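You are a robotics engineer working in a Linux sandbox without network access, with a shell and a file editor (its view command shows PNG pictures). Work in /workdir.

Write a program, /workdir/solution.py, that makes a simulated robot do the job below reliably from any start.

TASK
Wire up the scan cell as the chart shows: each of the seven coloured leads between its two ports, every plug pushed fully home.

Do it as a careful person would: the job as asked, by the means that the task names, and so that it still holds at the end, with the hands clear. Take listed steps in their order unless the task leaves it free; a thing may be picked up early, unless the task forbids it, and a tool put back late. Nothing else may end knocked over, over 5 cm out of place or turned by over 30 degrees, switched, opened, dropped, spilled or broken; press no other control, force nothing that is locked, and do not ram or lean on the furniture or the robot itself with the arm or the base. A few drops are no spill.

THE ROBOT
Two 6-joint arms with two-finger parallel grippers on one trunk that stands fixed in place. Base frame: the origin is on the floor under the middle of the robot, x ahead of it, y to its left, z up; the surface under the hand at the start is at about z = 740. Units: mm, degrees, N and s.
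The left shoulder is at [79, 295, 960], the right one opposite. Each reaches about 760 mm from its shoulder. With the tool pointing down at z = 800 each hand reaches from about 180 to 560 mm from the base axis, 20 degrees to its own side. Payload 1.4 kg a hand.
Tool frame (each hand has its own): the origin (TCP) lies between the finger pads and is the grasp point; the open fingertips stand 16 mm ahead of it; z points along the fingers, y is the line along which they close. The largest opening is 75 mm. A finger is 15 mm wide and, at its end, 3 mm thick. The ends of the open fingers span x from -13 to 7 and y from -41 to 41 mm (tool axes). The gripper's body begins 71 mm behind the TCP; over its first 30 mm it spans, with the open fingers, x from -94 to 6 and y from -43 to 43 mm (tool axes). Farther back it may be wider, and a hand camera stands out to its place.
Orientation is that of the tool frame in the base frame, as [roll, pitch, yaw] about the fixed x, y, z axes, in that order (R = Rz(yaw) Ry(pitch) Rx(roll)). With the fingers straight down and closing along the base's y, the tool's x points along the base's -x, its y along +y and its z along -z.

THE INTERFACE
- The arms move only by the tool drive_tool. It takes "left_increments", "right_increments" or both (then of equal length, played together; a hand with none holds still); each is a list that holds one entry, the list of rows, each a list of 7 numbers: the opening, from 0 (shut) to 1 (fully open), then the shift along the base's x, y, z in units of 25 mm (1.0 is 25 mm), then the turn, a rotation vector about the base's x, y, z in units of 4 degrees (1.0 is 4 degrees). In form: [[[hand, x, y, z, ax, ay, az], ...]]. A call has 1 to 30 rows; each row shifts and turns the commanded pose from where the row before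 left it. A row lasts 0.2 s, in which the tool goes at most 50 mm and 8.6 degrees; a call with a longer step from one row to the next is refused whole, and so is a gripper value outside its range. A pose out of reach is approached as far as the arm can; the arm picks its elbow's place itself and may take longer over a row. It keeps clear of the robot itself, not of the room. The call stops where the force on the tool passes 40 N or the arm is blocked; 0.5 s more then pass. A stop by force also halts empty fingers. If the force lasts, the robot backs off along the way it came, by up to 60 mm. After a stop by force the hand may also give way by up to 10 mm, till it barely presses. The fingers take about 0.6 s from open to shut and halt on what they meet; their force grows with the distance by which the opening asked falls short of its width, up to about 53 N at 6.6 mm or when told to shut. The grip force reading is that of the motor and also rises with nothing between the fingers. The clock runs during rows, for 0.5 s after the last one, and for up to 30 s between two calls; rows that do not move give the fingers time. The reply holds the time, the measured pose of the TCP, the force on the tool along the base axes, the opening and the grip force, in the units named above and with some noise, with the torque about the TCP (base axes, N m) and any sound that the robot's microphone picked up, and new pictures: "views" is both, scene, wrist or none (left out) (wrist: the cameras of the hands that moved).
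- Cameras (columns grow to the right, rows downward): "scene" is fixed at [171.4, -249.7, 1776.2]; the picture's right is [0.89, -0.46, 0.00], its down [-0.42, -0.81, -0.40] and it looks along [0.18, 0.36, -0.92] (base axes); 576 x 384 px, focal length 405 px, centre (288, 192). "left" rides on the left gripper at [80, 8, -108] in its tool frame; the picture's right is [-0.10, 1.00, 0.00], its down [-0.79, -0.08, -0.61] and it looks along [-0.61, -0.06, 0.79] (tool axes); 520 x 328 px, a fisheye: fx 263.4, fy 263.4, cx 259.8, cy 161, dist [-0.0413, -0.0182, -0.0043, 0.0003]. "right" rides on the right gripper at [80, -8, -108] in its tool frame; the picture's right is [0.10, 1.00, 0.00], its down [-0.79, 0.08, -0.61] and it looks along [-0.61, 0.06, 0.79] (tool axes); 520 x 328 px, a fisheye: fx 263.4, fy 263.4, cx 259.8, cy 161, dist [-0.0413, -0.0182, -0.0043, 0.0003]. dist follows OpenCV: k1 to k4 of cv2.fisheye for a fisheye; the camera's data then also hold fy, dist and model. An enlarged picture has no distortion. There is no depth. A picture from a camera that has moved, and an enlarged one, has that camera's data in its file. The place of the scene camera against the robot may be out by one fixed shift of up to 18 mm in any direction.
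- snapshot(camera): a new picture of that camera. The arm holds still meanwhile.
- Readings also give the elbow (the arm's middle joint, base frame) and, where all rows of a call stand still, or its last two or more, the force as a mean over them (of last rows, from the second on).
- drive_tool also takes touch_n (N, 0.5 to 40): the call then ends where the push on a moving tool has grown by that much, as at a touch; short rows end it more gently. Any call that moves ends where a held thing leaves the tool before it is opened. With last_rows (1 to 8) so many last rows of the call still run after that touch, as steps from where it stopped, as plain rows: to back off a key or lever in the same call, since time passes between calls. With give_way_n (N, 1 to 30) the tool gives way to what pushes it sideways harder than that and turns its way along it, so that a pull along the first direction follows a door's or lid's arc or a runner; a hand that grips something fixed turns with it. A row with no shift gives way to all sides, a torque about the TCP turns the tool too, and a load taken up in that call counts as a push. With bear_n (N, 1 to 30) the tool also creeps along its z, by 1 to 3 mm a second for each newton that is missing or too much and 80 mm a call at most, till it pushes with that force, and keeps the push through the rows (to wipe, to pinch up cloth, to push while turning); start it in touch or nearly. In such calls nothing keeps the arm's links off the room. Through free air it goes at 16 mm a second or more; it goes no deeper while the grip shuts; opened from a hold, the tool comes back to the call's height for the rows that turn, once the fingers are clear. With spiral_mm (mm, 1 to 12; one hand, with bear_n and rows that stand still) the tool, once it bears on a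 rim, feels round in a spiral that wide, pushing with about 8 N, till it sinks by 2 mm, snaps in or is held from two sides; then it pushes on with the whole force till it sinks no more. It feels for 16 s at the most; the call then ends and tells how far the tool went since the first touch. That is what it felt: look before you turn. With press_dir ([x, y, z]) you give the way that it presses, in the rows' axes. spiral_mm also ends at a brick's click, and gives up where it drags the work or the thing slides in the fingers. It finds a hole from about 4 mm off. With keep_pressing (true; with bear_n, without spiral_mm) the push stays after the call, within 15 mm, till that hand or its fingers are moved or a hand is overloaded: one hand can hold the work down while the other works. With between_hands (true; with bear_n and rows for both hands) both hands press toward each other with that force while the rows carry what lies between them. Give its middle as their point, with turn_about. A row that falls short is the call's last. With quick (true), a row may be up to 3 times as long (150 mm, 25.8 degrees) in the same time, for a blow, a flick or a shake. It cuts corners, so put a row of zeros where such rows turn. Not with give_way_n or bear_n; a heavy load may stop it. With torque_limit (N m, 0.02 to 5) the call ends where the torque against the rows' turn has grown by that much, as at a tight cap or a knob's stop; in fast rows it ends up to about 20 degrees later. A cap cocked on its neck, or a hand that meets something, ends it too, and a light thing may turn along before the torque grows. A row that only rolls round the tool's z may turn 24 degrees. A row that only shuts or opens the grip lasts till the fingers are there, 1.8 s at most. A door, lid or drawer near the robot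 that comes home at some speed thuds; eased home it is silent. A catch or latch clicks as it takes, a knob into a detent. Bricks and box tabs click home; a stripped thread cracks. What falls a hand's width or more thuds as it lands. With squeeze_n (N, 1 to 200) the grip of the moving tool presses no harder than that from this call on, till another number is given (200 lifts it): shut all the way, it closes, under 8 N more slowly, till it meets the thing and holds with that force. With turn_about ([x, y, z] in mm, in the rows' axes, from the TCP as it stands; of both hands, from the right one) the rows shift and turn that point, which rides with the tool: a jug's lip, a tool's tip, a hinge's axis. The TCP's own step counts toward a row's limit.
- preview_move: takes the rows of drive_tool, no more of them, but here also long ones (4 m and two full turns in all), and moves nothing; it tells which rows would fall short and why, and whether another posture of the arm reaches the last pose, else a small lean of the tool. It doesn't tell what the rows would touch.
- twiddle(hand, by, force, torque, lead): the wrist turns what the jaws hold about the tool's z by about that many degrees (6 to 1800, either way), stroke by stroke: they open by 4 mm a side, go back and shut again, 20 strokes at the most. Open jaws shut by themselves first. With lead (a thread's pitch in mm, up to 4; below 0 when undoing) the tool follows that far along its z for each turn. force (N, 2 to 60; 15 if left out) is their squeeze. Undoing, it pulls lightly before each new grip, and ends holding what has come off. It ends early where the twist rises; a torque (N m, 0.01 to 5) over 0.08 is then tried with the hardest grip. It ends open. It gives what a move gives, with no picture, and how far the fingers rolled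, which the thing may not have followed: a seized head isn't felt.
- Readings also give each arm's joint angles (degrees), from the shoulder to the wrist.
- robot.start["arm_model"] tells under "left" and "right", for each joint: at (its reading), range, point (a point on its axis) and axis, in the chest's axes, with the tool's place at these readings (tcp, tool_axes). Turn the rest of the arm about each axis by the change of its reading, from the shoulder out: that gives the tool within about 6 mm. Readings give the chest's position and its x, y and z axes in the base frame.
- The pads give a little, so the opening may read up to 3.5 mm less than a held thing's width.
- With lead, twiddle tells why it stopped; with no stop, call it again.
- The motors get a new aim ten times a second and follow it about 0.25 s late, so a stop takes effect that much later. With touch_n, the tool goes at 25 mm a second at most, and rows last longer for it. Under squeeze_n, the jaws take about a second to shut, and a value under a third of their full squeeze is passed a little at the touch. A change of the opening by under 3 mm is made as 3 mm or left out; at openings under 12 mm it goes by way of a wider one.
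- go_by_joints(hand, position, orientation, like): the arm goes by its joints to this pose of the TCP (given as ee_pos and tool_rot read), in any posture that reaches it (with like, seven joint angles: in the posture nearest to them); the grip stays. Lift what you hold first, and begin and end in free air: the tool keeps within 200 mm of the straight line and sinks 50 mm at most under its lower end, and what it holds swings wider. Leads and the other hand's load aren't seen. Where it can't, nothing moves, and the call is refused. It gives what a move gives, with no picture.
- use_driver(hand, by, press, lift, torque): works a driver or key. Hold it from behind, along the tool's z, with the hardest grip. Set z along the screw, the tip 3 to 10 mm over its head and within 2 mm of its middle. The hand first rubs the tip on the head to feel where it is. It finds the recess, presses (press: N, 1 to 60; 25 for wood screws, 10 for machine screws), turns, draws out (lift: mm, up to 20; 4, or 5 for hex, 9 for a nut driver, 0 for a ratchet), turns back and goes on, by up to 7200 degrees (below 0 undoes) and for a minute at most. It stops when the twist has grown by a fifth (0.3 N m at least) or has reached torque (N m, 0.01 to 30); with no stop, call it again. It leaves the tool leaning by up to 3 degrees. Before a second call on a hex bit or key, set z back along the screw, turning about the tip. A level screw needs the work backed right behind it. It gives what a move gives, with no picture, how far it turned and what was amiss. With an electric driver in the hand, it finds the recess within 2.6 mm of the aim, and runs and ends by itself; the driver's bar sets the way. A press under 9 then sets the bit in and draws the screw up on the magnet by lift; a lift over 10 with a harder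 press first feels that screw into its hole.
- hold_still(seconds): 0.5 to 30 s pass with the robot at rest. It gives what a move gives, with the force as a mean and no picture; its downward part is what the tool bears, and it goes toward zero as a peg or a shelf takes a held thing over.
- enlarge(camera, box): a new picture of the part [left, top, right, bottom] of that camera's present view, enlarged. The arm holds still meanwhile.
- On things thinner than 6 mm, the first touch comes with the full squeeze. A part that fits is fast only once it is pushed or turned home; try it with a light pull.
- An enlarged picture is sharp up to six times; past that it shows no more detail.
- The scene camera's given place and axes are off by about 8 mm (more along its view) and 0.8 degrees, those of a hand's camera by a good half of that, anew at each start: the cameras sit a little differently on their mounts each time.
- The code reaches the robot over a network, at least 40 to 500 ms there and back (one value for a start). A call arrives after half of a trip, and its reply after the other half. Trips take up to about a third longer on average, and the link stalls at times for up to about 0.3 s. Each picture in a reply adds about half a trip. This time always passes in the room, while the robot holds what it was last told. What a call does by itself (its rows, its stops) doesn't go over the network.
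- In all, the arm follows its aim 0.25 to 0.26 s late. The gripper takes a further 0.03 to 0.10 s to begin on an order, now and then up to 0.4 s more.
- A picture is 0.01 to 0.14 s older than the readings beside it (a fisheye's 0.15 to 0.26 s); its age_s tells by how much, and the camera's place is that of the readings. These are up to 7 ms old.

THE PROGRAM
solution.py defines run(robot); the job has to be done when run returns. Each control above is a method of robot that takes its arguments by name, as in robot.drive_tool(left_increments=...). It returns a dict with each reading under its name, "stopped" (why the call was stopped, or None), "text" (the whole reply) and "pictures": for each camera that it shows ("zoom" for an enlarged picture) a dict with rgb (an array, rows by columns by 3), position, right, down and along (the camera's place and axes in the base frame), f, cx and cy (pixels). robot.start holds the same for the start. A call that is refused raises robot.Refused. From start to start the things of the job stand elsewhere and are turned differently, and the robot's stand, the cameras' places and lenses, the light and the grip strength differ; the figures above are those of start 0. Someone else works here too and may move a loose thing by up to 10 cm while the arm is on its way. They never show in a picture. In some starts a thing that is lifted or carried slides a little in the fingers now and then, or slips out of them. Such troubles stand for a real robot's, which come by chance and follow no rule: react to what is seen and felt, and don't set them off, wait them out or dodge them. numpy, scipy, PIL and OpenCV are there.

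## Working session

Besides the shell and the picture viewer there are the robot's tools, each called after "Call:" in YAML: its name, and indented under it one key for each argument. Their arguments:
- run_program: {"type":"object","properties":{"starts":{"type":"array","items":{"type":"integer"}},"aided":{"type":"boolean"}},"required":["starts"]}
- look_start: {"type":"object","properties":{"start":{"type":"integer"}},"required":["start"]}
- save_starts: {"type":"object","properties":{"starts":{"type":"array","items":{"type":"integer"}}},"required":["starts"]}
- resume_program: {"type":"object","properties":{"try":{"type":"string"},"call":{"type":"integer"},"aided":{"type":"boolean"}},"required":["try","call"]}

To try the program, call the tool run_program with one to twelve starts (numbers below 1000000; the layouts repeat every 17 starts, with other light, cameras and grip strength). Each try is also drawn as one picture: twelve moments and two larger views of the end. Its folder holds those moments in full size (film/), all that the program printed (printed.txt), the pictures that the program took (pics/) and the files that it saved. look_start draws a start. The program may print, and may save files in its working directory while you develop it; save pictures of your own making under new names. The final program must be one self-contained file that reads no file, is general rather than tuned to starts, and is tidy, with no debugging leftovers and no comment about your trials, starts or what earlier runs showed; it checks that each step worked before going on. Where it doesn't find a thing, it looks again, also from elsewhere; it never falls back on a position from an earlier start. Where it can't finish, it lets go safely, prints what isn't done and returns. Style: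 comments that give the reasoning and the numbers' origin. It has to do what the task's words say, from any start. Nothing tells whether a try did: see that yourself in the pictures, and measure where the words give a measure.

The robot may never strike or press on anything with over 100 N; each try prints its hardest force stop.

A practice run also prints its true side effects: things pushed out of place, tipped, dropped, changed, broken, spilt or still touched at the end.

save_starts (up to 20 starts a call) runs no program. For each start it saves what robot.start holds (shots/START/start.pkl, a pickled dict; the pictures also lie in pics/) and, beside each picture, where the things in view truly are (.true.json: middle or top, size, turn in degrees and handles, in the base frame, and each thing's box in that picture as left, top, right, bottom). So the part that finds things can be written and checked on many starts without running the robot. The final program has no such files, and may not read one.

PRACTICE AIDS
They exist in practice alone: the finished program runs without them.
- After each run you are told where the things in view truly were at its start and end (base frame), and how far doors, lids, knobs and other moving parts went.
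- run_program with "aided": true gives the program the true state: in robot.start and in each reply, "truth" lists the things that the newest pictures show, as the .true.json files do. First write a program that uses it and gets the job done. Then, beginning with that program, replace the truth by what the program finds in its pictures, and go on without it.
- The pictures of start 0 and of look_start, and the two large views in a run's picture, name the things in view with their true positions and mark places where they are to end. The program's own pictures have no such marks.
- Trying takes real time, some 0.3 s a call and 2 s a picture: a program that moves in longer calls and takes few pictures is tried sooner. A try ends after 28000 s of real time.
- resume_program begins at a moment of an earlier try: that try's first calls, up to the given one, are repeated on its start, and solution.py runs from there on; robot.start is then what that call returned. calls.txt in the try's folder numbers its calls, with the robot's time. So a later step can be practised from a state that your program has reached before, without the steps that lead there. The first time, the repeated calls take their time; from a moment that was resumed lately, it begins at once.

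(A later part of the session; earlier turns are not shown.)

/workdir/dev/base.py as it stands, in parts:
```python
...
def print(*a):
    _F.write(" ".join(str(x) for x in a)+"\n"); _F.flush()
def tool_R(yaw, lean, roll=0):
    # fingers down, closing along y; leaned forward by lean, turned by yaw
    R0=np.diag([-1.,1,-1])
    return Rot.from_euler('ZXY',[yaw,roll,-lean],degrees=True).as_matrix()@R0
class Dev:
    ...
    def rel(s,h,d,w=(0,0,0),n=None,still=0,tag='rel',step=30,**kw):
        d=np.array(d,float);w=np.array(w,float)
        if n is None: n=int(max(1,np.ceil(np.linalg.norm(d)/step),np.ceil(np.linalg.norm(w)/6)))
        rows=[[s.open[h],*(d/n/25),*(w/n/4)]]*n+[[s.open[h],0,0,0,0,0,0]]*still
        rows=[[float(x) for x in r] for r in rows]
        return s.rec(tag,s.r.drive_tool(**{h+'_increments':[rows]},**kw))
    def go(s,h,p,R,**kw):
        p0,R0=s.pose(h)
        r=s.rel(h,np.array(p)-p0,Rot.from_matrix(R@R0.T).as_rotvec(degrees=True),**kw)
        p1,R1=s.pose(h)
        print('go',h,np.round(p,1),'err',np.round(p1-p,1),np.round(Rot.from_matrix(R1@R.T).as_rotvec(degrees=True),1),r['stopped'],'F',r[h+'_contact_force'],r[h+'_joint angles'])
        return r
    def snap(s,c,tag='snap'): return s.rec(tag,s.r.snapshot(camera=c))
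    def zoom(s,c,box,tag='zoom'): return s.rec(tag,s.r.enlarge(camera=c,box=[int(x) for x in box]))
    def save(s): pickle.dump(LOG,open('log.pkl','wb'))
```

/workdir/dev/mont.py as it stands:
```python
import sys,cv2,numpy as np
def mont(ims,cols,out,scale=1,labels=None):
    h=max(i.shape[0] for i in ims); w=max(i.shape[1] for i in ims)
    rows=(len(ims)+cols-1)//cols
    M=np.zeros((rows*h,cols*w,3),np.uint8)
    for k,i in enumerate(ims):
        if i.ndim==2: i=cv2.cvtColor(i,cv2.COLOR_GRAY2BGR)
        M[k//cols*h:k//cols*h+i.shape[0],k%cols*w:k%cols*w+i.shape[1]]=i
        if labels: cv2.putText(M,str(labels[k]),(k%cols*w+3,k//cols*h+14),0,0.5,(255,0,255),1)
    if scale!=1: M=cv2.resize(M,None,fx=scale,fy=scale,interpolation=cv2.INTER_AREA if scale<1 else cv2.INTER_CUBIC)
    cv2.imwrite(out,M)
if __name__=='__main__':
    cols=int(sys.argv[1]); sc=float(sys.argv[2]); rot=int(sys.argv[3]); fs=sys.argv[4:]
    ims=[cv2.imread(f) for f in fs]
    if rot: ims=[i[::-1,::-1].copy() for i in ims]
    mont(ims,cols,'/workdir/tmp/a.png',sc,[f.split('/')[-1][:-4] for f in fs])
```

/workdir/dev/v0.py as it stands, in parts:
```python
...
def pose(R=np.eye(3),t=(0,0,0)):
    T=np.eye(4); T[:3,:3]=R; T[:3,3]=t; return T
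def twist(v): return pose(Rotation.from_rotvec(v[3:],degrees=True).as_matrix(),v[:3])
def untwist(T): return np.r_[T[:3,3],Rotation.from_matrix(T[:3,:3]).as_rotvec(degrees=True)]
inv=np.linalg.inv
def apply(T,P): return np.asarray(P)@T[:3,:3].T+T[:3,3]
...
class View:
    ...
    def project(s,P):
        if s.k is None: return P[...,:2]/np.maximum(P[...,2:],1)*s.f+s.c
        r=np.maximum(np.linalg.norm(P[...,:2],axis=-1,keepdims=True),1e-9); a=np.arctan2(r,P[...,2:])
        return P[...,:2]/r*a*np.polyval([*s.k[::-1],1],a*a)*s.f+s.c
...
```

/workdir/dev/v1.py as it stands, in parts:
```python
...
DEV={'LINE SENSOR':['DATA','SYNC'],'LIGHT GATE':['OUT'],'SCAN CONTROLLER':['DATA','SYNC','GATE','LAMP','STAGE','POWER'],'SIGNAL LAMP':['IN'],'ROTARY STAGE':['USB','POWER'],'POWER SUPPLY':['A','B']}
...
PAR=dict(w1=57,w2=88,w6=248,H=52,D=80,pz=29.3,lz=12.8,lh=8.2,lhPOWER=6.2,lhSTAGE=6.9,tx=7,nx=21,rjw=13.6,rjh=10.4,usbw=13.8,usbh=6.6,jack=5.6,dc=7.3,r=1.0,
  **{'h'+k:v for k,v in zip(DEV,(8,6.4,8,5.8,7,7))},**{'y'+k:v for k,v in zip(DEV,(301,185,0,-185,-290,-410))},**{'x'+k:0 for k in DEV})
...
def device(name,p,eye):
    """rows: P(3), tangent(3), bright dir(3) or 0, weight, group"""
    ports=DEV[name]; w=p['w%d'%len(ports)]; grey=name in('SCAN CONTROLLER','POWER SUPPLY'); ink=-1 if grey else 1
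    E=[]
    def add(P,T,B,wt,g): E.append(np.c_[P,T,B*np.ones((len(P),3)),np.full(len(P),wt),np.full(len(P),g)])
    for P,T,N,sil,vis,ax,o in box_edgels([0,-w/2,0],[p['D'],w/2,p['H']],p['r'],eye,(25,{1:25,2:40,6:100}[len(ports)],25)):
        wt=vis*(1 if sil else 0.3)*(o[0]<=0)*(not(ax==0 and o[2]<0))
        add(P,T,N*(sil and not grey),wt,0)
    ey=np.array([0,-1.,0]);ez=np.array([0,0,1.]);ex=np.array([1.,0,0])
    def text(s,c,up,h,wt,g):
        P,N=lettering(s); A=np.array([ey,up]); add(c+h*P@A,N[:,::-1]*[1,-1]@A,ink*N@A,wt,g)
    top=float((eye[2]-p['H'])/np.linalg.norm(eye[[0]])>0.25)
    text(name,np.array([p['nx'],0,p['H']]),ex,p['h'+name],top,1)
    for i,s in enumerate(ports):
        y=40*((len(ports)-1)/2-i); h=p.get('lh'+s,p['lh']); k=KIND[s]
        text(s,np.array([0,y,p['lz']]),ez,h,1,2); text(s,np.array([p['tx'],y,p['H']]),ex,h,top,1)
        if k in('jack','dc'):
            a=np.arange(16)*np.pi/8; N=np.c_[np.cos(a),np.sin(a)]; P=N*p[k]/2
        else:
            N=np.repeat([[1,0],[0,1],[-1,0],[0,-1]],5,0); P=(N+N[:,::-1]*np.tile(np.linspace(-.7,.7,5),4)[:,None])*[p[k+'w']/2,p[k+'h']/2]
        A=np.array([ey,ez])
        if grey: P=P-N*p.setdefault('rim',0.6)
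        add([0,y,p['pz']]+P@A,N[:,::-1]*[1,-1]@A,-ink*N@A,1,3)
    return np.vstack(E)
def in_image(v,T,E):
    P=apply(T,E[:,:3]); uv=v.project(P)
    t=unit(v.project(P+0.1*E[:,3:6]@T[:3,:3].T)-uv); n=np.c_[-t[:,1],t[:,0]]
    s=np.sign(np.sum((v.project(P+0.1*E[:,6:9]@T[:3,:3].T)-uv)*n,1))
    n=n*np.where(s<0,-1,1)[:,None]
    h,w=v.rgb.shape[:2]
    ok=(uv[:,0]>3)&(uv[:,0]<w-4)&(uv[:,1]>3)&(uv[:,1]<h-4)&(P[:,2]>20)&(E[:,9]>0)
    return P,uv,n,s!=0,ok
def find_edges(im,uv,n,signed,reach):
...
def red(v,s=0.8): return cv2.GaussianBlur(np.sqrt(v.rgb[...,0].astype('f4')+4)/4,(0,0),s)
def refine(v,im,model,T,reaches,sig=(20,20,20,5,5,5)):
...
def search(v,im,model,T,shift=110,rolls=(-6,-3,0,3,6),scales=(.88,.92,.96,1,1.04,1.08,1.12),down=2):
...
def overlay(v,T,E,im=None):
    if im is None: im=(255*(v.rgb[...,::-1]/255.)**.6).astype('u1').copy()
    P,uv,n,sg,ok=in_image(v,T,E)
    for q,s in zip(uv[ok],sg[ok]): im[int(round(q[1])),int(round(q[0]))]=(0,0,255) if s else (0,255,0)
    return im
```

```bash
cd /workdir; cat > dev/a3.py <<'EOF'
from v1 import *
out=pickle.load(open('/workdir/tmp/a2.pkl','rb'))
V=[View(o[1]['pictures']['zoom']) for o in out]; IM=[red(v) for v in V]; Ts=[o[2] for o in out]
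p=dict(PAR,rim=0.6); keys=[k for k in p if k[0] not in 'xy' and k not in('D',)]
for reach in (6,6,5,4,4,3,3,2,2,2,1.5,1.5):
    nk=len(keys); Js=[];offs=[];ws=[]
    for i,(o,v,im) in enumerate(zip(out,V,IM)):
        T=Ts[i]; eye=inv(T)[:3,3]; E=device(o[0],p,eye); P,uv,n,sg,ok=in_image(v,T,E); uv,n,sg=uv[ok],n[ok],sg[ok]
        off,w=find_edges(im,uv,n,sg,reach); J=np.zeros((len(uv),nk+6*len(V)))
        for j,k in enumerate(keys):
            J[:,j]=np.sum((v.project(apply(T,device(o[0],{**p,k:p[k]+.01},eye)[ok,:3]))-uv)*n,1)*100
        for j,e in enumerate(np.eye(6)):
            J[:,nk+6*i+j]=np.sum((v.project(apply(T@twist(.01*e),E[ok,:3]))-uv)*n,1)*100
        Js.append(J);offs.append(off);ws.append(w*E[ok,9])
    J=np.vstack(Js);off=np.concatenate(offs);w=np.concatenate(ws);d=np.zeros(J.shape[1])
    for it in range(5):
        r=off-J@d; ww=w/(1+(r/(0.4*reach))**2)**2
        d=np.linalg.solve(J.T*ww@J+0.1*np.eye(len(d)),J.T*ww@off)
    for j,k in enumerate(keys): p[k]+=d[j]
    for i in range(len(V)): Ts[i]=Ts[i]@twist(d[nk+6*i:nk+6*i+6])
    print(reach,np.sqrt(np.sum(ww*r*r)/ww.sum()),np.sum(w*(abs(r)<1))/w.sum())
    if reach==3:
        for i,(o,v,im) in enumerate(zip(out,V,IM)):
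            m=lambda eye:device(o[0],p,eye)
            Ts[i]=max((refine(v,im,m,T,(6,4,3,2,2)) for T in [Ts[i]]+[c[1] for c in search(v,im,m,inv(v.T)@pose(t=(557,100+PAR['y'+o[0]],750)))[:3]]),key=lambda r:r[1])[0]
print({k:round(float(p[k]),2) for k in keys})
ims=[]
for i,(o,v,im) in enumerate(zip(out,V,IM)):
    m=lambda eye:device(o[0],p,eye); T,q=refine(v,im,m,Ts[i],(2,2))
    print(o[0],round(q,2),np.round(untwist(v.T@T),1)); ims.append(overlay(v,T,m(inv(T)[:3,3]))[::-1,::-1][:400]); out[i]=(o[0],o[1],T,q)
pickle.dump((p,out),open('/workdir/tmp/a3.pkl','wb'))
mont([ims[i] for i in (1,4,7,13,19,22)],3,'/workdir/tmp/a.png',1.2)
EOF
cd dev; time python3 a3.py
```

```text
6 0.811985047949448 0.6821171675863653
6 0.8150411429321305 0.6811697084918974
5 0.7224719089043603 0.7003216553314784
4 0.624562575588308 0.728137401246563
4 0.5872125986866046 0.7675969129039045
3 0.47074212132006715 0.8026054448957607
3 0.448994628567805 0.8232246254087064
2 0.34753943799717807 0.8544042477477729
2 0.3472984974128285 0.8570396372285795
2 0.34631871449213636 0.8590603814726948
1.5 0.2890843807728555 0.8562592278359322
1.5 0.28882369070194847 0.8531018501766947
{'w1': 59.28, 'w2': 93.01, 'w6': 255.18, 'H': 55.74, 'pz': 31.63, 'lz': 14.88, 'lh': 8.02, 'lhPOWER': 5.96, 'lhSTAGE': 6.83, 'tx': 9.03, 'nx': 22.43, 'rjw': 14.75, 'rjh': 10.89, 'usbw': 15.3, 'usbh': 7.55, 'jack': 6.18, 'dc': 8.18, 'r': 2.38, 'hLINE SENSOR': 8.42, 'hLIGHT GATE': 6.19, 'hSCAN CONTROLLER': 8.02, 'hSIGNAL LAMP': 5.37, 'hROTARY STAGE': 7.42, 'hPOWER SUPPLY': 7.2, 'rim': 0.99}
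LINE SENSOR 0.49 [557.5 411.8 749.1   0.8  -3.4   2.5]
LINE SENSOR 0.61 [557.3 407.5 747.9   1.3  -3.5   1.1]
LINE SENSOR 0.56 [ 5.597e+02  4.140e+02  7.472e+02 -3.000e-01 -3.300e+00 -6.000e-01]
LIGHT GATE 0.73 [560.1 295.1 749.9  -0.   -3.3   0.8]
LIGHT GATE 0.78 [ 5.583e+02  2.904e+02  7.476e+02  1.000e-01 -2.800e+00 -2.000e-01]
LIGHT GATE 0.78 [ 5.615e+02  2.962e+02  7.465e+02 -1.000e-01 -2.600e+00 -0.000e+00]
SCAN CONTROLLER 0.68 [ 5.609e+02  9.680e+01  7.504e+02 -5.000e-01 -3.500e+00  9.000e-01]
SCAN CONTROLLER 0.88 [ 5.579e+02  9.330e+01  7.469e+02 -1.000e-01 -3.300e+00  5.000e-01]
SCAN CONTROLLER 0.65 [ 5.620e+02  9.820e+01  7.475e+02 -6.000e-01 -2.800e+00  1.000e-01]
SCAN CONTROLLER 0.79 [558.1  94.4 748.1  -1.1  -3.2   0.8]
SCAN CONTROLLER 0.88 [ 5.561e+02  9.150e+01  7.466e+02 -8.000e-01 -2.900e+00  3.000e-01]
SCAN CONTROLLER 0.82 [ 5.620e+02  9.540e+01  7.466e+02 -1.100e+00 -2.700e+00  1.000e-01]
SCAN CONTROLLER 0.83 [ 5.584e+02  1.068e+02  7.480e+02  2.900e+00 -1.400e+00 -5.000e-01]
SCAN CONTROLLER 0.68 [ 5.595e+02  1.009e+02  7.484e+02  2.500e+00 -1.500e+00 -3.000e-01]
SCAN CONTROLLER 0.89 [ 5.606e+02  1.089e+02  7.492e+02  2.400e+00 -1.100e+00 -7.000e-01]
SIGNAL LAMP 0.83 [ 5.638e+02 -8.340e+01  7.479e+02  2.700e+00 -2.800e+00 -3.000e-01]
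SIGNAL LAMP 0.91 [556.7 -87.9 744.5   2.2  -1.5  -0. ]
SIGNAL LAMP 0.92 [557.8 -84.4 742.1   1.6  -1.3  -1. ]
ROTARY STAGE 0.59 [ 561.6 -191.7  746.6    2.5   -3.1    3.2]
ROTARY STAGE 0.7 [ 557.2 -196.1  742.7    2.5   -2.6    1.2]
ROTARY STAGE 0.6 [ 559.3 -191.5  741.4    0.    -2.    -2.2]
POWER SUPPLY 0.57 [ 560.2 -314.9  747.1    1.3   -1.4    1.8]
POWER SUPPLY 0.76 [ 5.551e+02 -3.189e+02  7.432e+02  1.300e+00 -1.600e+00  1.000e-01]
POWER SUPPLY 0.67 [ 5.604e+02 -3.137e+02  7.411e+02  2.000e-01 -2.500e+00 -1.800e+00]
real	0m16.190s
user	0m18.550s
sys	0m0.224s
```

View /workdir/tmp/a.png

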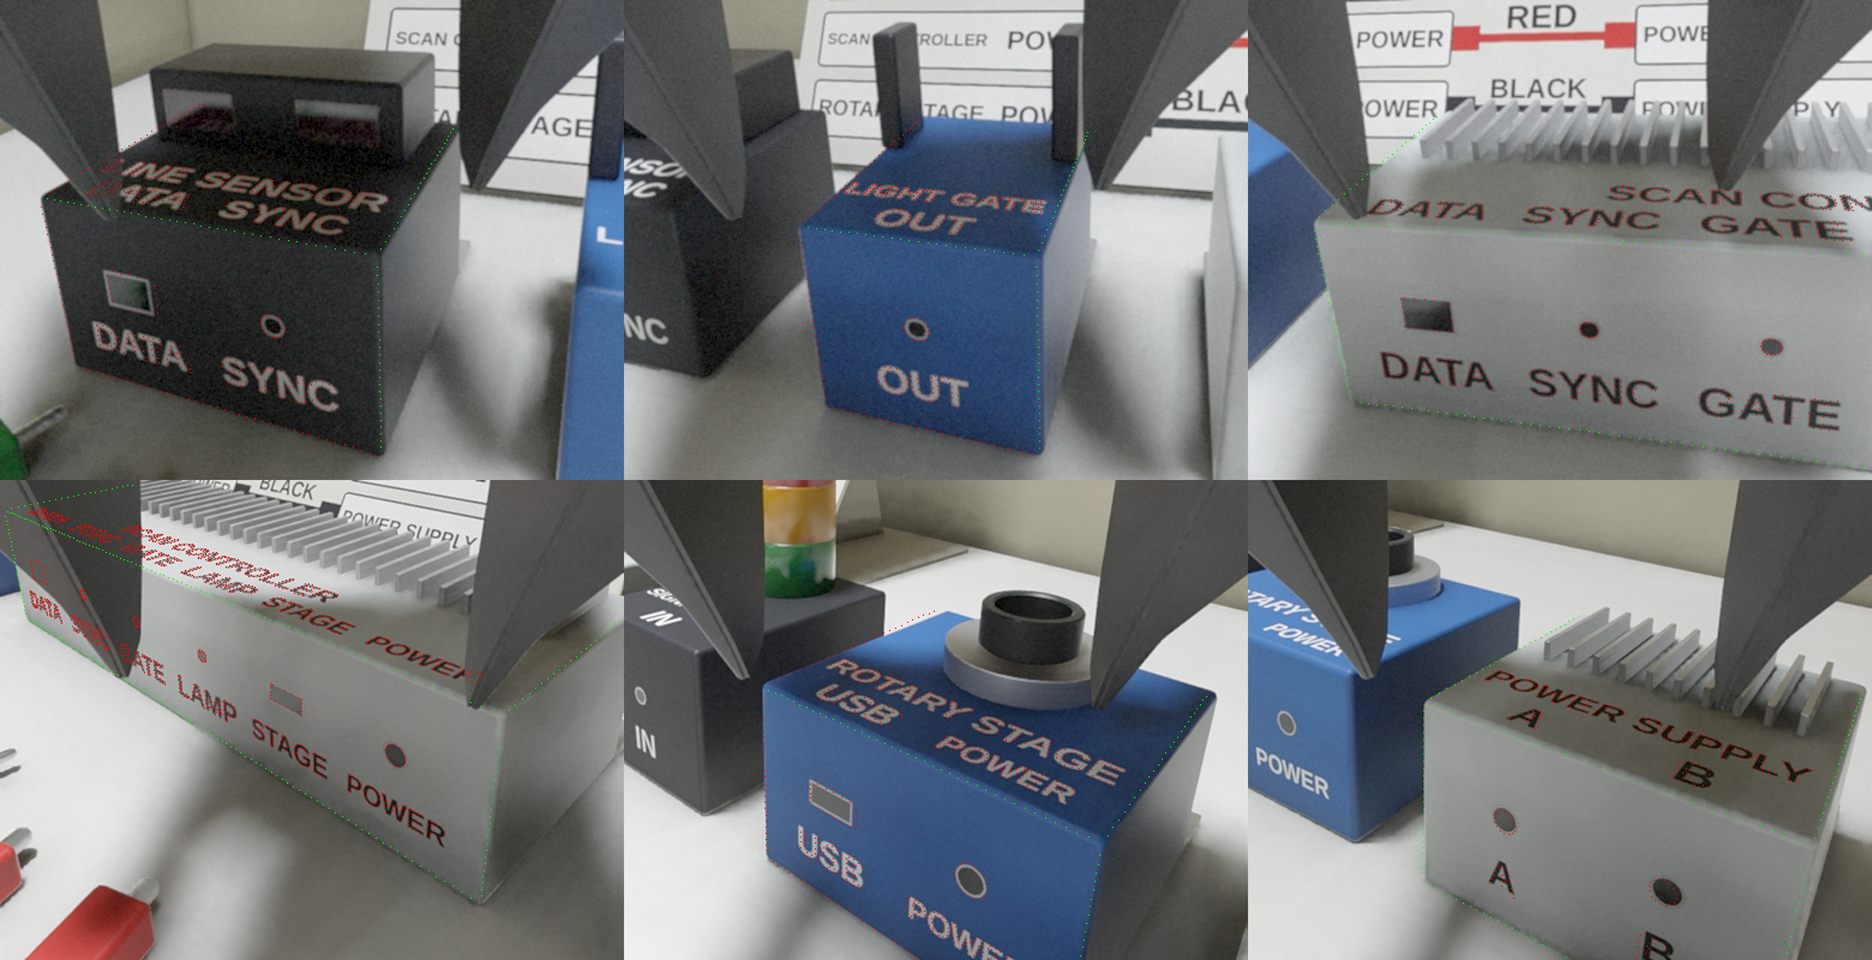

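```bash
cd /workdir/dev; python3 - <<'EOF'
s=open('v1.py').read()
s=s.replace("ports=DEV[name]; w=p['w%d'%len(ports)];","p={**p,**{k.split(':')[1]:v for k,v in p.items() if k.startswith(name+':')}}\n    ports=DEV[name]; w=p['w'];")
s=s.replace("y=40*(","y=p['pitch']*(")
s=s.replace("add(c+h*P@A,","add(c+h*P*[1,p['asp%d'%g]]@A+ey*p['dy'],")
open('v1.py','w').write(s)
s=open('a3.py').read()
s=s.replace("out=pickle.load(open('/workdir/tmp/a2.pkl','rb'))","np.set_printoptions(suppress=True)\np0,out=pickle.load(open('/workdir/tmp/a3.pkl','rb'))")
s=s.replace("p=dict(PAR,rim=0.6); keys=[k for k in p if k[0] not in 'xy' and k not in('D',)]","""p=dict(p0,asp1=1,asp2=1,pitch=40,dy=0,D=70)
for n in DEV:
    p[n+':w']=p['w%d'%len(DEV[n])]
    for k in ('H','tx','nx','pz','lz','lh','r')+(('pitch',) if len(DEV[n])==2 else ()): p[n+':'+k]=p[k]
    del p[n+':pz']
p['ROTARY STAGE:lhPOWER']=6
keys=[k for k in p if k[0] not in 'xy' and k not in('D','pitch','w1','w2','w6','H','tx','nx','lz','lh','r')]""")
s=s.replace("open('/workdir/tmp/a3.pkl','wb')","open('/workdir/tmp/a4.pkl','wb')").replace("    print(reach,","    0 and print(reach,")
open('a4.py','w').write(s)
EOF
time python3 a4.py
```

```text
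{'pz': 31.44, 'lhPOWER': 5.97, 'lhSTAGE': 6.83, 'rjw': 14.7, 'rjh': 10.92, 'usbw': 15.07, 'usbh': 7.53, 'jack': 6.17, 'dc': 8.15, 'hLINE SENSOR': 8.63, 'hLIGHT GATE': 6.13, 'hSCAN CONTROLLER': 8.02, 'hSIGNAL LAMP': 5.4, 'hROTARY STAGE': 7.58, 'hPOWER SUPPLY': 7.13, 'rim': 1.01, 'asp1': 1.02, 'asp2': 1.0, 'dy': -0.23, 'LINE SENSOR:w': 94.16, 'LINE SENSOR:H': 55.58, 'LINE SENSOR:tx': 9.21, 'LINE SENSOR:nx': 22.76, 'LINE SENSOR:lz': 14.92, 'LINE SENSOR:lh': 8.18, 'LINE SENSOR:r': 2.1, 'LINE SENSOR:pitch': 41.99, 'LIGHT GATE:w': 59.0, 'LIGHT GATE:H': 55.4, 'LIGHT GATE:tx': 8.62, 'LIGHT GATE:nx': 22.31, 'LIGHT GATE:lz': 14.84, 'LIGHT GATE:lh': 8.11, 'LIGHT GATE:r': 2.46, 'SCAN CONTROLLER:w': 254.49, 'SCAN CONTROLLER:H': 55.5, 'SCAN CONTROLLER:tx': 9.13, 'SCAN CONTROLLER:nx': 22.58, 'SCAN CONTROLLER:lz': 14.67, 'SCAN CONTROLLER:lh': 7.99, 'SCAN CONTROLLER:r': 1.92, 'SIGNAL LAMP:w': 59.59, 'SIGNAL LAMP:H': 55.9, 'SIGNAL LAMP:tx': 8.72, 'SIGNAL LAMP:nx': 22.49, 'SIGNAL LAMP:lz': 14.79, 'SIGNAL LAMP:lh': 8.4, 'SIGNAL LAMP:r': 2.02, 'ROTARY STAGE:w': 94.27, 'ROTARY STAGE:H': 55.5, 'ROTARY STAGE:tx': 9.14, 'ROTARY STAGE:nx': 22.63, 'ROTARY STAGE:lz': 14.77, 'ROTARY STAGE:lh': 8.03, 'ROTARY STAGE:r': 1.92, 'ROTARY STAGE:pitch': 42.19, 'POWER SUPPLY:w': 92.05, 'POWER SUPPLY:H': 54.91, 'POWER SUPPLY:tx': 8.62, 'POWER SUPPLY:nx': 21.91, 'POWER SUPPLY:lz': 15.42, 'POWER SUPPLY:lh': 7.81, 'POWER SUPPLY:r': 1.77, 'POWER SUPPLY:pitch': 40.97, 'ROTARY STAGE:lhPOWER': 5.99}
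LINE SENSOR 0.67 [559.1 412.6 749.    0.6  -3.2   0.1]
LINE SENSOR 0.83 [557.8 408.4 747.5   0.8  -2.7   0.2]
LINE SENSOR 0.86 [560.7 413.8 746.2   0.6  -2.4   0.1]
LIGHT GATE 0.78 [559.2 295.2 750.4   0.1  -3.4   0.7]
LIGHT GATE 0.79 [557.5 290.  748.4   0.4  -2.8   0.1]
LIGHT GATE 0.82 [560.9 296.4 747.2   0.   -2.4   0.3]
SCAN CONTROLLER 0.72 [560.8  96.6 750.7  -0.4  -3.5   0.9]
SCAN CONTROLLER 0.88 [557.8  93.1 747.2  -0.1  -3.5   0.5]
SCAN CONTROLLER 0.65 [562.1  97.9 747.6  -0.6  -2.9   0.1]
SCAN CONTROLLER 0.79 [558.1  94.2 748.3  -1.1  -3.2   0.8]
SCAN CONTROLLER 0.88 [556.1  91.3 746.8  -0.8  -3.    0.3]
SCAN CONTROLLER 0.83 [562.   95.2 746.8  -1.1  -2.8   0.1]
SCAN CONTROLLER 0.83 [558.5 106.6 748.2   2.9  -1.4  -0.5]
SCAN CONTROLLER 0.67 [559.6 100.7 748.6   2.5  -1.6  -0.3]
SCAN CONTROLLER 0.88 [560.6 108.7 749.4   2.4  -1.2  -0.7]
SIGNAL LAMP 0.87 [564.9 -83.4 747.5   2.8  -2.6  -0.2]
SIGNAL LAMP 0.91 [557.5 -87.3 743.8   2.3  -1.3   0.1]
SIGNAL LAMP 0.97 [558.7 -84.6 741.3   2.   -1.2  -0.6]
ROTARY STAGE 0.83 [ 564.3 -191.1  746.1    2.1   -3.1    0.1]
ROTARY STAGE 0.93 [ 557.4 -195.5  742.4    1.7   -1.7   -0.1]
ROTARY STAGE 0.86 [ 560.1 -191.1  740.8    1.9   -1.9   -0.5]
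POWER SUPPLY 0.7 [ 560.4 -314.4  747.5    1.3   -3.     0.8]
POWER SUPPLY 0.89 [ 554.  -319.8  744.9    1.1   -1.5    0. ]
POWER SUPPLY 0.75 [ 557.  -312.   744.3    1.5   -1.5    0. ]
real	0m28.790s
user	0m31.381s
sys	0m0.216s
```

```bash
cd /workdir/dev; cat > a5.py <<'EOF'
from v1 import *
np.set_printoptions(suppress=True,linewidth=200)
p0,out=pickle.load(open('/workdir/tmp/a4.pkl','rb'))
p={k:v for k,v in p0.items() if ':' not in k}
p.update(w1=59.2,w2=94.2,w6=254.5,H=55.5,tx=9,nx=22.5,lz=14.8,lh=8.1,r=2,pitch2=42.1,D=74,lh6=8)
p.update({'y'+k:v for k,v in zip(DEV,(316,198,0,-190,-298,-422))})
def row(p,eye):
    o=[]
    for n in DEV:
        k=len(DEV[n]); t=np.array([p['x'+n],p['y'+n],0])
        E=device(n,{**p,'w':p['w%d'%k],'pitch':p['pitch2'] if k==2 else p['pitch'],'lh':p['lh6'] if k==6 else p['lh']},eye-t); E[:,:3]+=t; o.append(E)
    return np.vstack(o)
if __name__=='__main__':
  V=[View(o[1]['pictures']['zoom']) for o in out]; IM=[red(v) for v in V]
  # neighbours' offsets by 1-D scan
  names=list(DEV)
  for a,b in zip(names,names[1:]):
    sc=[];ys=np.arange(-12,12,.25)+p['y'+b]-p['y'+a]
    for y in ys:
        s=0
        for o,v,im in zip(out,V,IM):
            if o[0] not in (a,b): continue
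            n=b if o[0]==a else a; T=o[2]@pose(t=(0,y if o[0]==a else -y,0))
            E=device(n,p0,inv(T)[:3,3]); P,uv,nn,sg,ok=in_image(v,T,E)
            if ok.sum()>5: s+=find_edges(im,uv[ok],nn[ok],sg[ok],1)[1].sum()
        sc.append(s)
    print(a,b,ys[np.argmax(sc)]); p['d'+b]=ys[np.argmax(sc)]
  c=np.cumsum([0]+[p.pop('d'+b) for b in names[1:]]); p.update({'y'+k:v for k,v in zip(DEV,c-c[2])})
  Ts=[o[2]@pose(t=(0,-p['y'+o[0]],0)) for o in out]
  keys=[k for k in p if k not in('D','pitch','xSCAN CONTROLLER','ySCAN CONTROLLER')]
  for reach in (4,3,3,2,2,2,1.5,1.5):
    nk=len(keys); Js=[];offs=[];ws=[]
    for i,(o,v,im) in enumerate(zip(out,V,IM)):
        T=Ts[i]; eye=inv(T)[:3,3]; E=row(p,eye); P,uv,n,sg,ok=in_image(v,T,E); uv,n,sg=uv[ok],n[ok],sg[ok]
        off,w=find_edges(im,uv,n,sg,reach); J=np.zeros((len(uv),nk+6*len(V)))
        for j,k in enumerate(keys):
            J[:,j]=np.sum((v.project(apply(T,row({**p,k:p[k]+.01},eye)[ok,:3]))-uv)*n,1)*100
        for j,e in enumerate(np.eye(6)):
            J[:,nk+6*i+j]=np.sum((v.project(apply(T@twist(.01*e),E[ok,:3]))-uv)*n,1)*100
        Js.append(J);offs.append(off);ws.append(w*E[ok,9])
    J=np.vstack(Js);off=np.concatenate(offs);w=np.concatenate(ws);d=np.zeros(J.shape[1])
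    for it in range(5):
        r=off-J@d; ww=w/(1+(r/(0.4*reach))**2)**2
        d=np.linalg.solve(J.T*ww@J+0.1*np.eye(len(d)),J.T*ww@off)
    for j,k in enumerate(keys): p[k]+=d[j]
    for i in range(len(V)): Ts[i]=Ts[i]@twist(d[nk+6*i:nk+6*i+6])
  print(reach,np.sqrt(np.sum(ww*r*r)/ww.sum()),np.sum(w*(abs(r)<1))/w.sum())
  print({k:round(float(p[k]),2) for k in keys})
  for v,T,o in zip(V,Ts,out): print(np.round(untwist(v.T@T@pose(t=(0,p['y'+o[0]],0))),1))
  pickle.dump((p,out,Ts),open('/workdir/tmp/a5.pkl','wb'))
  for i in range(17):
    v=View(pickle.load(open(f'/workdir/shots/{i}/start.pkl','rb'))['pictures']['scene']); im=red(v,0.5)
    def m(eye):
        E=row(p,eye); return E[E[:,10]==0]
    T0=inv(v.T)@pose(t=(560,60,740))
    c=search(v,im,m,T0,shift=70,rolls=(-1,0,1),scales=np.arange(.92,1.04,.01),down=1)
    T,q=max((refine(v,im,m,T,(2,2,1.5,1),sig=(20,20,20,.5,.5,.5)) for s,T in c[:4]),key=lambda r:r[1])
    eye=inv(T)[:3,3]; s=(v.T[2,3]-740)/eye[2]
    print(i,round(q,2),'scale',round(s,3),np.round(v.T[:3,3]-eye*s),np.round(untwist(v.T@T)[3:],1))
EOF
time python3 a5.py
```

```text
LINE SENSOR LIGHT GATE -114.25
LIGHT GATE SCAN CONTROLLER -193.75
SCAN CONTROLLER SIGNAL LAMP -189.75
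SIGNAL LAMP ROTARY STAGE -105.0
ROTARY STAGE POWER SUPPLY -116.75
1.5 0.28469068052203345 0.9005756013458002
{'w1': 59.36, 'w2': 94.54, 'w6': 254.8, 'H': 55.71, 'pz': 31.57, 'lz': 14.85, 'lh': 8.15, 'lhPOWER': 5.97, 'lhSTAGE': 6.82, 'tx': 8.98, 'nx': 22.51, 'rjw': 14.68, 'rjh': 10.73, 'usbw': 14.87, 'usbh': 7.39, 'jack': 6.11, 'dc': 8.15, 'r': 2.23, 'hLINE SENSOR': 8.64, 'hLIGHT GATE': 6.21, 'hSCAN CONTROLLER': 8.02, 'hSIGNAL LAMP': 5.38, 'hROTARY STAGE': 7.58, 'hPOWER SUPPLY': 7.31, 'yLINE SENSOR': 309.78, 'yLIGHT GATE': 194.79, 'ySIGNAL LAMP': -189.87, 'yROTARY STAGE': -294.75, 'yPOWER SUPPLY': -414.37, 'xLINE SENSOR': 0.2, 'xLIGHT GATE': 0.07, 'xSIGNAL LAMP': -0.13, 'xROTARY STAGE': -0.26, 'xPOWER SUPPLY': -0.38, 'rim': 0.95, 'asp1': 1.03, 'asp2': 1.0, 'dy': -0.23, 'pitch2': 42.09, 'lh6': 7.99}
[559.2 412.7 748.7   0.7  -3.1   0.2]
[557.7 408.5 747.3   0.8  -2.5   0.2]
[560.6 413.7 746.    0.5  -2.1  -0. ]
[560.4 295.2 749.8   0.2  -3.5   0.7]
[558.5 290.5 747.4   0.4  -2.7   0.3]
[561.9 295.9 746.    0.1  -2.5   0.1]
[560.8  96.6 750.5  -0.5  -3.4   0.8]
[557.8  93.1 747.   -0.1  -3.3   0.5]
[562.   97.9 747.5  -0.6  -2.8   0.1]
[558.1  94.2 748.1  -1.1  -3.2   0.8]
[556.   91.3 746.7  -0.8  -2.8   0.3]
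[562.   95.2 746.6  -1.1  -2.6   0.1]
[558.5 106.6 748.    2.9  -1.4  -0.5]
[559.5 100.7 748.4   2.5  -1.4  -0.3]
[560.6 108.7 749.2   2.4  -1.   -0.6]
[564.4 -83.4 747.8   2.9  -2.9  -0.2]
[557.2 -87.7 744.2   2.4  -1.5   0.2]
[558.3 -84.4 741.8   2.1  -1.4  -0.7]
[ 564.6 -191.2  746.     2.1   -2.9    0.3]
[ 557.7 -195.4  742.2    1.8   -1.6    0.1]
[ 560.3 -191.1  740.7    1.8   -1.8   -0.5]
[ 564.7 -314.7  745.9    1.4   -3.1    0.8]
[ 557.9 -318.2  742.     1.3   -1.9    0.2]
[ 561.4 -314.3  740.5    1.    -2.1   -0.6]
0 0.86 scale 0.995 [546.  82. 740.] [0.  0.4 0.4]
1 0.82 scale 0.985 [555.  84. 740.] [ 0.6 -0.8  0.6]
2 0.8 scale 0.98 [553.  83. 740.] [-0.1 -0.3  0.8]
3 0.68 scale 1.008 [555.  40. 740.] [-0.2  0.9 -0.6]
4 0.88 scale 0.983 [553.  91. 740.] [ 0.3 -0.2  0.6]
5 0.93 scale 0.988 [557.  49. 740.] [-0.2  0.  -0.3]
6 0.81 scale 0.99 [560.  94. 740.] [ 1.4 -1.2  0.6]
7 0.69 scale 0.97 [564.  27. 740.] [-1.5  0.7 -1.5]
8 0.67 scale 0.974 [541.  60. 740.] [ 0.  -0.6  0.1]
9 0.64 scale 0.941 [563.  89. 740.] [ 1.1 -0.1  1.1]
10 0.83 scale 0.982 [563.  14. 740.] [-1.8 -0.  -0.2]
11 0.7 scale 0.926 [569. -23. 740.] [-2.2  1.  -1.1]
12 0.66 scale 0.978 [555.  25. 740.] [-0.7  1.1 -0.1]
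13 0.73 scale 0.934 [540.  50. 740.] [-0.8 -0.3  0.7]
14 0.64 scale 0.989 [552.  22. 740.] [-0.8  1.3 -0.5]
15 0.87 scale 0.989 [560.  89. 740.] [ 1.   0.  -0.4]
16 0.83 scale 0.992 [562.  46. 740.] [-0.   0.5 -0.7]
real	0m56.958s
user	0m57.158s
sys	0m1.812s
```

```bash
cd /workdir/dev
cat > a6.py <<'EOF'
from v1 import *
from scipy.optimize import least_squares
np.set_printoptions(suppress=True,linewidth=200)
p,out,Ts=pickle.load(open('/workdir/tmp/a5.pkl','rb'))
S=pickle.load(open('/workdir/runs/004_start0/log.pkl','rb'))[0]
def axes(S,h,q):
    m=S['arm_model'][h]; T=pose(t=S['chest position']); A=[];P=[]
    for i in (0,1,3,4,5,6):
        a=np.array(m['axis'][i]);c=np.array(m['point'][i])
        A.append(T[:3,:3]@a);P.append(apply(T,c))
        T=T@pose(t=c)@twist(np.r_[0,0,0,a*(q[i]-m['at'][i])])@pose(t=-c)
    return np.array(A),np.array(P),T@pose(np.array(m['tool_axes']).T,m['tcp'])
def tool(d,h): return pose(Rotation.from_euler('xyz',d[h+'_tool_rot'],degrees=True).as_matrix(),d[h+'_ee_pos'])
if __name__=='__main__':
  L=pickle.load(open('/workdir/runs/004_start0/log.pkl','rb'))
  print(L[2].keys())
  D=[L[i-1] for i,d in enumerate(L) if d['tag'] in ('sensor','gate','ctrl','lamp','stage','psu')]
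  def res(x,use,show=False):
    o=[]
    for k,(d,oo,T) in enumerate(zip(D,out,Ts)):
        h='left' if k<12 else 'right'; y=x[2+(k>=12)*18:][:18]
        A,P,F=axes(S,h,d[h+'_joint angles']); Tt=tool(d,h); v=View(oo[1]['pictures']['zoom'])
        com=apply(Tt,[0,0,-110]); tau=np.sum(A*np.cross(com-P,[0,0,-1]),1)/[300,300,300,100,100,100]
        E=np.eye(4)
        for a,c,dl in zip(A,P,y[:6]+y[12:]*tau*use): E=E@pose(t=c)@twist(np.r_[0,0,0,a*dl])@pose(t=-c)
        c=pose(t=(0,apply(inv(T),[0,0,160])[1],30))
        r=untwist(inv(pose(t=(x[0],x[1],740))@c)@E@v.T@twist(y[6:12])@T@c)
        if show: print(np.round(r,2),np.round(untwist(inv(F)@Tt),1),np.round(untwist(inv(Tt)@v.T),1))
        o+=list(r/[.4,.4,.4,.15,.15,.15])
    return np.r_[o,x[2:]/np.tile([2]*6+[3]*3+[.4]*3+[1]*6,2)]
  for use in (0,1):
    r=least_squares(res,np.r_[560,90,np.zeros(36)],args=(use,)); print(r.cost,np.round(r.x[:2],1)); print(np.round(r.x[2:].reshape(2,-1),2))
  res(r.x,1,True)
EOF
python3 a6.py
```

```text
dict_keys(['stopped', 'text', '2.07 times; it has an f, cx and cy of its own', 'tag', 'pictures'])
593.3293856230109 [549.3  95.1]
[[-0.26  0.04  0.91  1.31 -0.73 -0.26 -4.16  3.62  4.07  0.7   0.01  0.16  0.   -0.    0.   -0.   -0.   -0.  ]
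 [ 0.47  0.81  0.42  1.46  0.64 -0.77 -2.83  7.16 -1.67 -0.2  -0.71 -0.16  0.    0.    0.    0.    0.    0.  ]]
313.076688616212 [550.9  95.4]
[[-0.25 -0.81  0.75  1.57 -0.38 -0.22 -4.29 -0.02  6.44  0.65 -0.29 -0.08  0.    0.4  -0.54  2.05 -0.69  0.31]
 [ 0.5  -2.9   4.86  1.63  0.44 -0.78 -2.66 -1.85  3.29 -0.03 -0.95 -0.34  0.    1.79 -6.    4.47 -0.4  -0.57]]
[-0.49 -0.02 -0.4  -0.12  0.13 -0.22] [-0.7 -0.4  0.1  0.  -0.1  0.1] [  79.     7.9 -107.6  -28.5  -31.6   91.8]
[-0.44  0.12 -0.5  -0.08  0.42 -0.2 ] [-0.2 -0.2  0.1  0.1 -0.1 -0.1] [  79.4    7.6 -108.   -28.4  -31.2   91.8]
[-0.24  0.6  -0.39 -0.08  0.32 -0.27] [-0.5 -0.1 -0.3  0.  -0.1  0. ] [  79.6    8.2 -107.8  -28.3  -31.5   91.9]
[ 0.41  0.53  0.7  -0.01 -0.17  0.33] [-0.3 -0.1  0.  -0.  -0.1  0. ] [  78.3    7.6 -106.9  -28.7  -31.5   91.6]
[ 0.19 -0.69  0.11  0.    0.34 -0.03] [ 0.8 -0.1  0.  -0.   0.1  0. ] [  78.7    6.9 -107.7  -28.5  -31.3   91.8]
[-0.02 -0.21 -0.25 -0.06 -0.   -0.15] [-0.   0.3 -0.1  0.  -0.  -0. ] [  79.3    8.1 -107.8  -28.3  -31.5   92. ]
[ 0.54  0.7   0.58  0.12 -0.14  0.43] [-0.  -0.3  0.2  0.   0.1 -0.1] [  78.7    7.8 -107.1  -28.9  -31.5   91.6]
[-0.69 -0.75 -0.18  0.16 -0.33  0.13] [-0.3 -0.7 -0.2  0.1 -0.1  0.1] [  79.7    7.7 -108.4  -28.4  -31.1   91.8]
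[-0.32 -0.43  0.13 -0.19 -0.19 -0.15] [ 0.5 -0.1  0.3 -0.  -0.  -0.1] [  79.2    8.2 -108.1  -28.1  -31.5   91.9]
[ 0.92  1.22  0.03  0.   -0.08  0.39] [ 0.3 -0.4  0.1  0.   0.   0. ] [  79.1    7.7 -107.5  -28.6  -31.3   91.7]
[-0.24 -0.75  0.05 -0.02  0.01 -0.04] [-0.6 -0.2  0.  -0.  -0.1 -0.1] [  79.5    8.  -108.4  -28.3  -31.2   91.9]
[ 0.15 -0.84  0.22 -0.24 -0.11 -0.2 ] [ 0.3  0.2  0.4 -0.1 -0.  -0. ] [  79.4    8.4 -108.3  -28.1  -31.5   92. ]
[-1.67 -0.8  -0.48 -0.26  0.52 -0.48] [ 0.9 -0.2  0.2  0.1  0.1 -0.1] [  79.3   -7.4 -108.5  -30.6  -27.7   81.1]
[ 2.67 -1.21 -0.21  0.26 -0.38 -0.07] [-0.1 -0.5 -0.2  0.1 -0.   0.1] [  79.    -8.3 -108.7  -30.6  -27.6   81. ]
[ 0.2   2.23  0.81 -0.32  0.41 -0.35] [ 0.1 -0.2  0.   0.  -0.  -0. ] [  83.3   -9.  -107.7  -29.1  -27.1   81. ]
[ 2.63  0.32  2.41  0.07 -0.55 -0.14] [ 0.1 -0.1  0.2 -0.1  0.   0. ] [  78.    -7.2 -107.5  -30.9  -28.1   81.2]
[-1.01  0.81  0.16  0.39  0.17  0.25] [-0.5 -0.2 -0.2 -0.   0.   0. ] [  79.7   -7.7 -108.7  -30.5  -27.7   81.1]
[-1.55  0.89 -0.41 -0.12  0.1  -0.27] [-0.1 -0.  -0.1 -0.   0.  -0.1] [  79.6   -7.5 -108.9  -30.3  -27.8   81.3]
[ 0.96 -0.32  0.28 -0.12 -0.08  0.27] [ 1.  -0.4  0.5  0.   0.1 -0. ] [  78.    -7.4 -107.9  -30.9  -27.9   81.1]
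[-0.92 -0.02 -0.77  0.27  0.3   0.18] [ 0.6  0.   0.3  0.   0.  -0.1] [  79.2   -8.  -108.8  -30.5  -27.5   81.2]
[-0.22  0.4  -0.4  -0.07 -0.06 -0.11] [ 0.1  0.  -0.1  0.  -0.   0.1] [  79.4   -7.4 -108.6  -30.3  -27.8   81.2]
[ 0.   -0.17 -0.48 -0.03  0.19  0.83] [-0.4  0.4 -0.  -0.  -0.1 -0. ] [  78.5   -8.1 -108.1  -30.9  -27.8   81. ]
[-0.92 -0.84 -0.46  0.22  0.09  0.33] [ 0.4  0.1  0.2 -0.   0.1 -0. ] [  79.4   -7.6 -108.9  -30.5  -27.6   81.1]
[ 0.05 -0.77 -0.45 -0.48 -0.09 -0.18] [ 0.5  0.4  0.5  0.   0.1 -0. ] [  79.7   -7.6 -108.9  -30.4  -27.8   81.2]
```

```bash
cd /workdir; cat > dev/cal0.py <<'EOF'
Rotation=Rot
def pose(R=np.eye(3),t=(0,0,0)):
    T=np.eye(4); T[:3,:3]=R; T[:3,3]=t; return T
def twist(v): return pose(Rotation.from_rotvec(v[3:],degrees=True).as_matrix(),v[:3])
def untwist(T): return np.r_[T[:3,3],Rotation.from_matrix(T[:3,:3]).as_rotvec(degrees=True)]
inv=np.linalg.inv
def apply(T,P): return np.asarray(P)@T[:3,:3].T+T[:3,3]
OFF=[-0.26,0.04,0.91,1.31,-0.73,-0.26]
def err(d,h='left'):
    m=d.r.start['arm_model'][h]; T=pose(t=[0,0,960]); E=np.eye(4); q=d.last[h+'_joint angles']
    for i,dl in zip((0,1,3,4,5,6),OFF):
        a=np.array(m['axis'][i]);c=np.array(m['point'][i]); A=T[:3,:3]@a;P=apply(T,c)
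        E=E@pose(t=P)@twist(np.r_[0,0,0,A*dl])@pose(t=-P)
        T=T@pose(t=c)@twist(np.r_[0,0,0,a*(q[i]-m['at'][i])])@pose(t=-c)
    return E
def true(d,h='left'):
    p,R=d.pose(h); return err(d)@pose(R,p)
def tip(d): return apply(true(d),[0,0,10])
def goto(d,p,yaw,lean=30,n=1,gain=0.7,**kw):
    G=pose(tool_R(yaw,lean),p)@pose(t=[0,0,-10])
    for i in range(n):
        T=true(d); g=1 if i==0 else gain
        r=d.rel('left',g*(G-T)[:3,3],g*untwist(G@inv(T))[3:],still=2,**kw)
        print('goto',np.round(p,1),np.round(tip(d)-p,1),np.round(untwist(true(d)@inv(G))[3:],1),r['left_contact_force'],r['left_gripper_width'],r['stopped'])
EOF
cat > dev/e4.py <<'EOF'
def run(robot):
    d=Dev(robot); h='left'
    try:
        d.go('right',[400,-480,900],tool_R(0,-10),still=2)
        for o in (1,.55,.2,0):
            d.open['right']=o; r=d.rel('right',[0,0,0],still=2); print(r['right_gripper_width']); d.zoom('right',[150,100,370,320],'fingers')
        d.snap('right')
        d.open[h]=26/75
        goto(d,[470,149,800],-1)
        goto(d,[477,149,770],-1,n=3)
        d.zoom(h,[200,70,320,190])
        goto(d,[477,149,748],-1,n=2,step=8)
        d.zoom(h,[200,70,320,190])
        d.open[h]=0; r=d.rel(h,[0,0,0],still=2); print(r['text'])
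        d.zoom(h,[200,70,320,190])
        goto(d,[470,149,785],0)
        goto(d,[505,75,775],0,n=2)
        d.zoom(h,[200,70,320,190]); d.zoom(h,[160,30,360,230]); d.snap(h); d.zoom('scene',[240,130,400,240])
    finally:
        d.save()
EOF
cat dev/base.py dev/cal0.py dev/e4.py > solution.py
```

```text
(no output)
```

Call:
run_program:
  starts: [0]

```text
start 0: the program ran to its end; ended at 26 s after 27 calls; force stops 0; side effects: orange lead a is still touched; picture: runs/005_start0/film.png
truly, at the start (base frame, mm): blue lead middle [329.0, 308.0, 743.0]; blue plug middle [461.0, 301.0, 746.0], turned -102.0 degrees; blue plug middle [452.0, 260.0, 746.0], turned -102.0 degrees; yellow lead middle [336.0, -82.0, 743.0]; yellow plug middle [454.0, -31.0, 746.0], turned -69.0 degrees; yellow plug middle [469.0, -71.0, 746.0], turned -69.0 degrees; green lead middle [384.0, 469.0, 743.0]; green plug middle [514.0, 445.0, 746.0], turned -110.0 degrees; green plug middle [500.0, 406.0, 746.0], turned -110.0 degrees; orange lead middle [348.0, 130.0, 743.0]; orange plug middle [478.0, 149.0, 746.0], turned -91.0 degrees; orange plug middle [478.0, 107.0, 746.0], turned -91.0 degrees; purple lead middle [264.0, -240.0, 742.0]; purple plug middle [394.0, -247.0, 746.0], turned -102.0 degrees; purple plug middle [385.0, -288.0, 746.0], turned -102.0 degrees; red lead middle [353.0, -3.0, 743.0]
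truly, at the end (base frame, mm): blue lead middle [329.0, 308.0, 743.0]; blue plug middle [461.0, 301.0, 746.0], turned -102.0 degrees; blue plug middle [452.0, 260.0, 746.0], turned -102.0 degrees; yellow lead middle [336.0, -82.0, 743.0]; yellow plug middle [454.0, -31.0, 746.0], turned -69.0 degrees; yellow plug middle [469.0, -71.0, 746.0], turned -69.0 degrees; green plug middle [514.0, 445.0, 746.0], turned -110.0 degrees; green plug middle [500.0, 406.0, 746.0], turned -110.0 degrees; orange lead middle [374.0, 91.0, 750.0]; orange plug middle [506.0, 76.0, 777.0], turned -92.0 degrees; orange plug middle [494.0, 104.0, 746.0], turned -72.0 degrees; purple lead middle [264.0, -240.0, 742.0]; purple plug middle [394.0, -247.0, 746.0], turned -102.0 degrees; purple plug middle [385.0, -288.0, 746.0], turned -102.0 degrees; red lead middle [353.0, -3.0, 743.0]; red plug middle [468.0, 59.0, 746.0], turned -71.0 degrees
```

```bash
cd /workdir; grep -v -e right_ -e chest runs/005*/out.txt; cd runs/005*/pics;  python3 /workdir/dev/mont.py 4 0.9 1 $(ls *.png | tail -n +4)
```

```text
go right [ 400 -480  900] err [ 2.   0.5 -1.7] [ 0.2 -0.7  0.3] None F [-5.6, 1.8, -0.8] [-23.6, 45.7, 0.0, 61.7, 81.2, 93.5, -23.6]
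75.0
41.0
15.0
0.0
goto [470 149 800] [-3.8  3.9 -2.9] [ 0.6  0.6 -0.8] [0.6, 0.4, 1.1] 25.9 None
goto [477 149 770] [-2.1  1.   1.5] [ 0.  -0.1 -0. ] [-0.8, 0.3, 1.2] 25.9 None
goto [477 149 770] [-1.2  0.2 -0.8] [ 0.  0. -0.] [-2.3, 0.9, 1.4] 25.9 None
goto [477 149 770] [ 0.5 -0.5 -0.7] [ 0.  -0.1 -0. ] [-3.7, 1.9, 1.9] 25.9 None
goto [477 149 748] [ 1.6 -1.6 -1. ] [-0.  -0.2  0. ] [-0.1, -0.2, 1.8] 25.9 None
goto [477 149 748] [ 1.1 -0.9 -1.5] [-0.1 -0.3  0.1] [1.6, -0.7, 3.1] 25.9 None
time_s: 20.5
left_ee_pos: [484.4, 143.6, 761.9]
left_tool_rot: [-179.3, 32.7, 179.8]
left_contact_force: [-1.0, 0.8, 0.4]
left_mean force: [-0.44, 0.41, 0.57]
left_torque: [0.02, -0.01, -0.05]
left_gripper_width: 15.0
left_grip_force: 52.8
left_joint angles: [22.5, 38.6, 0.0, 109.8, 0.7, 101.2, 19.0]
left_elbow: [231.0, 229.1, 1166.0]
left joints allow a turn about the tool's z of: [140.0, -100.0]
goto [470 149 785] [ 1.3  0.2 -2.2] [-0.3 -0.2  0.1] [2.3, -0.4, -1.9] 15.0 None
goto [505  75 775] [1.4 2.5 3.7] [ 0.2 -0.4 -0.1] [-3.6, 2.5, 0.8] 14.8 None
goto [505  75 775] [1.5 1.  1.8] [ 0.4  0.2 -0.1] [-3.5, 2.3, -0.3] 14.8 None
```

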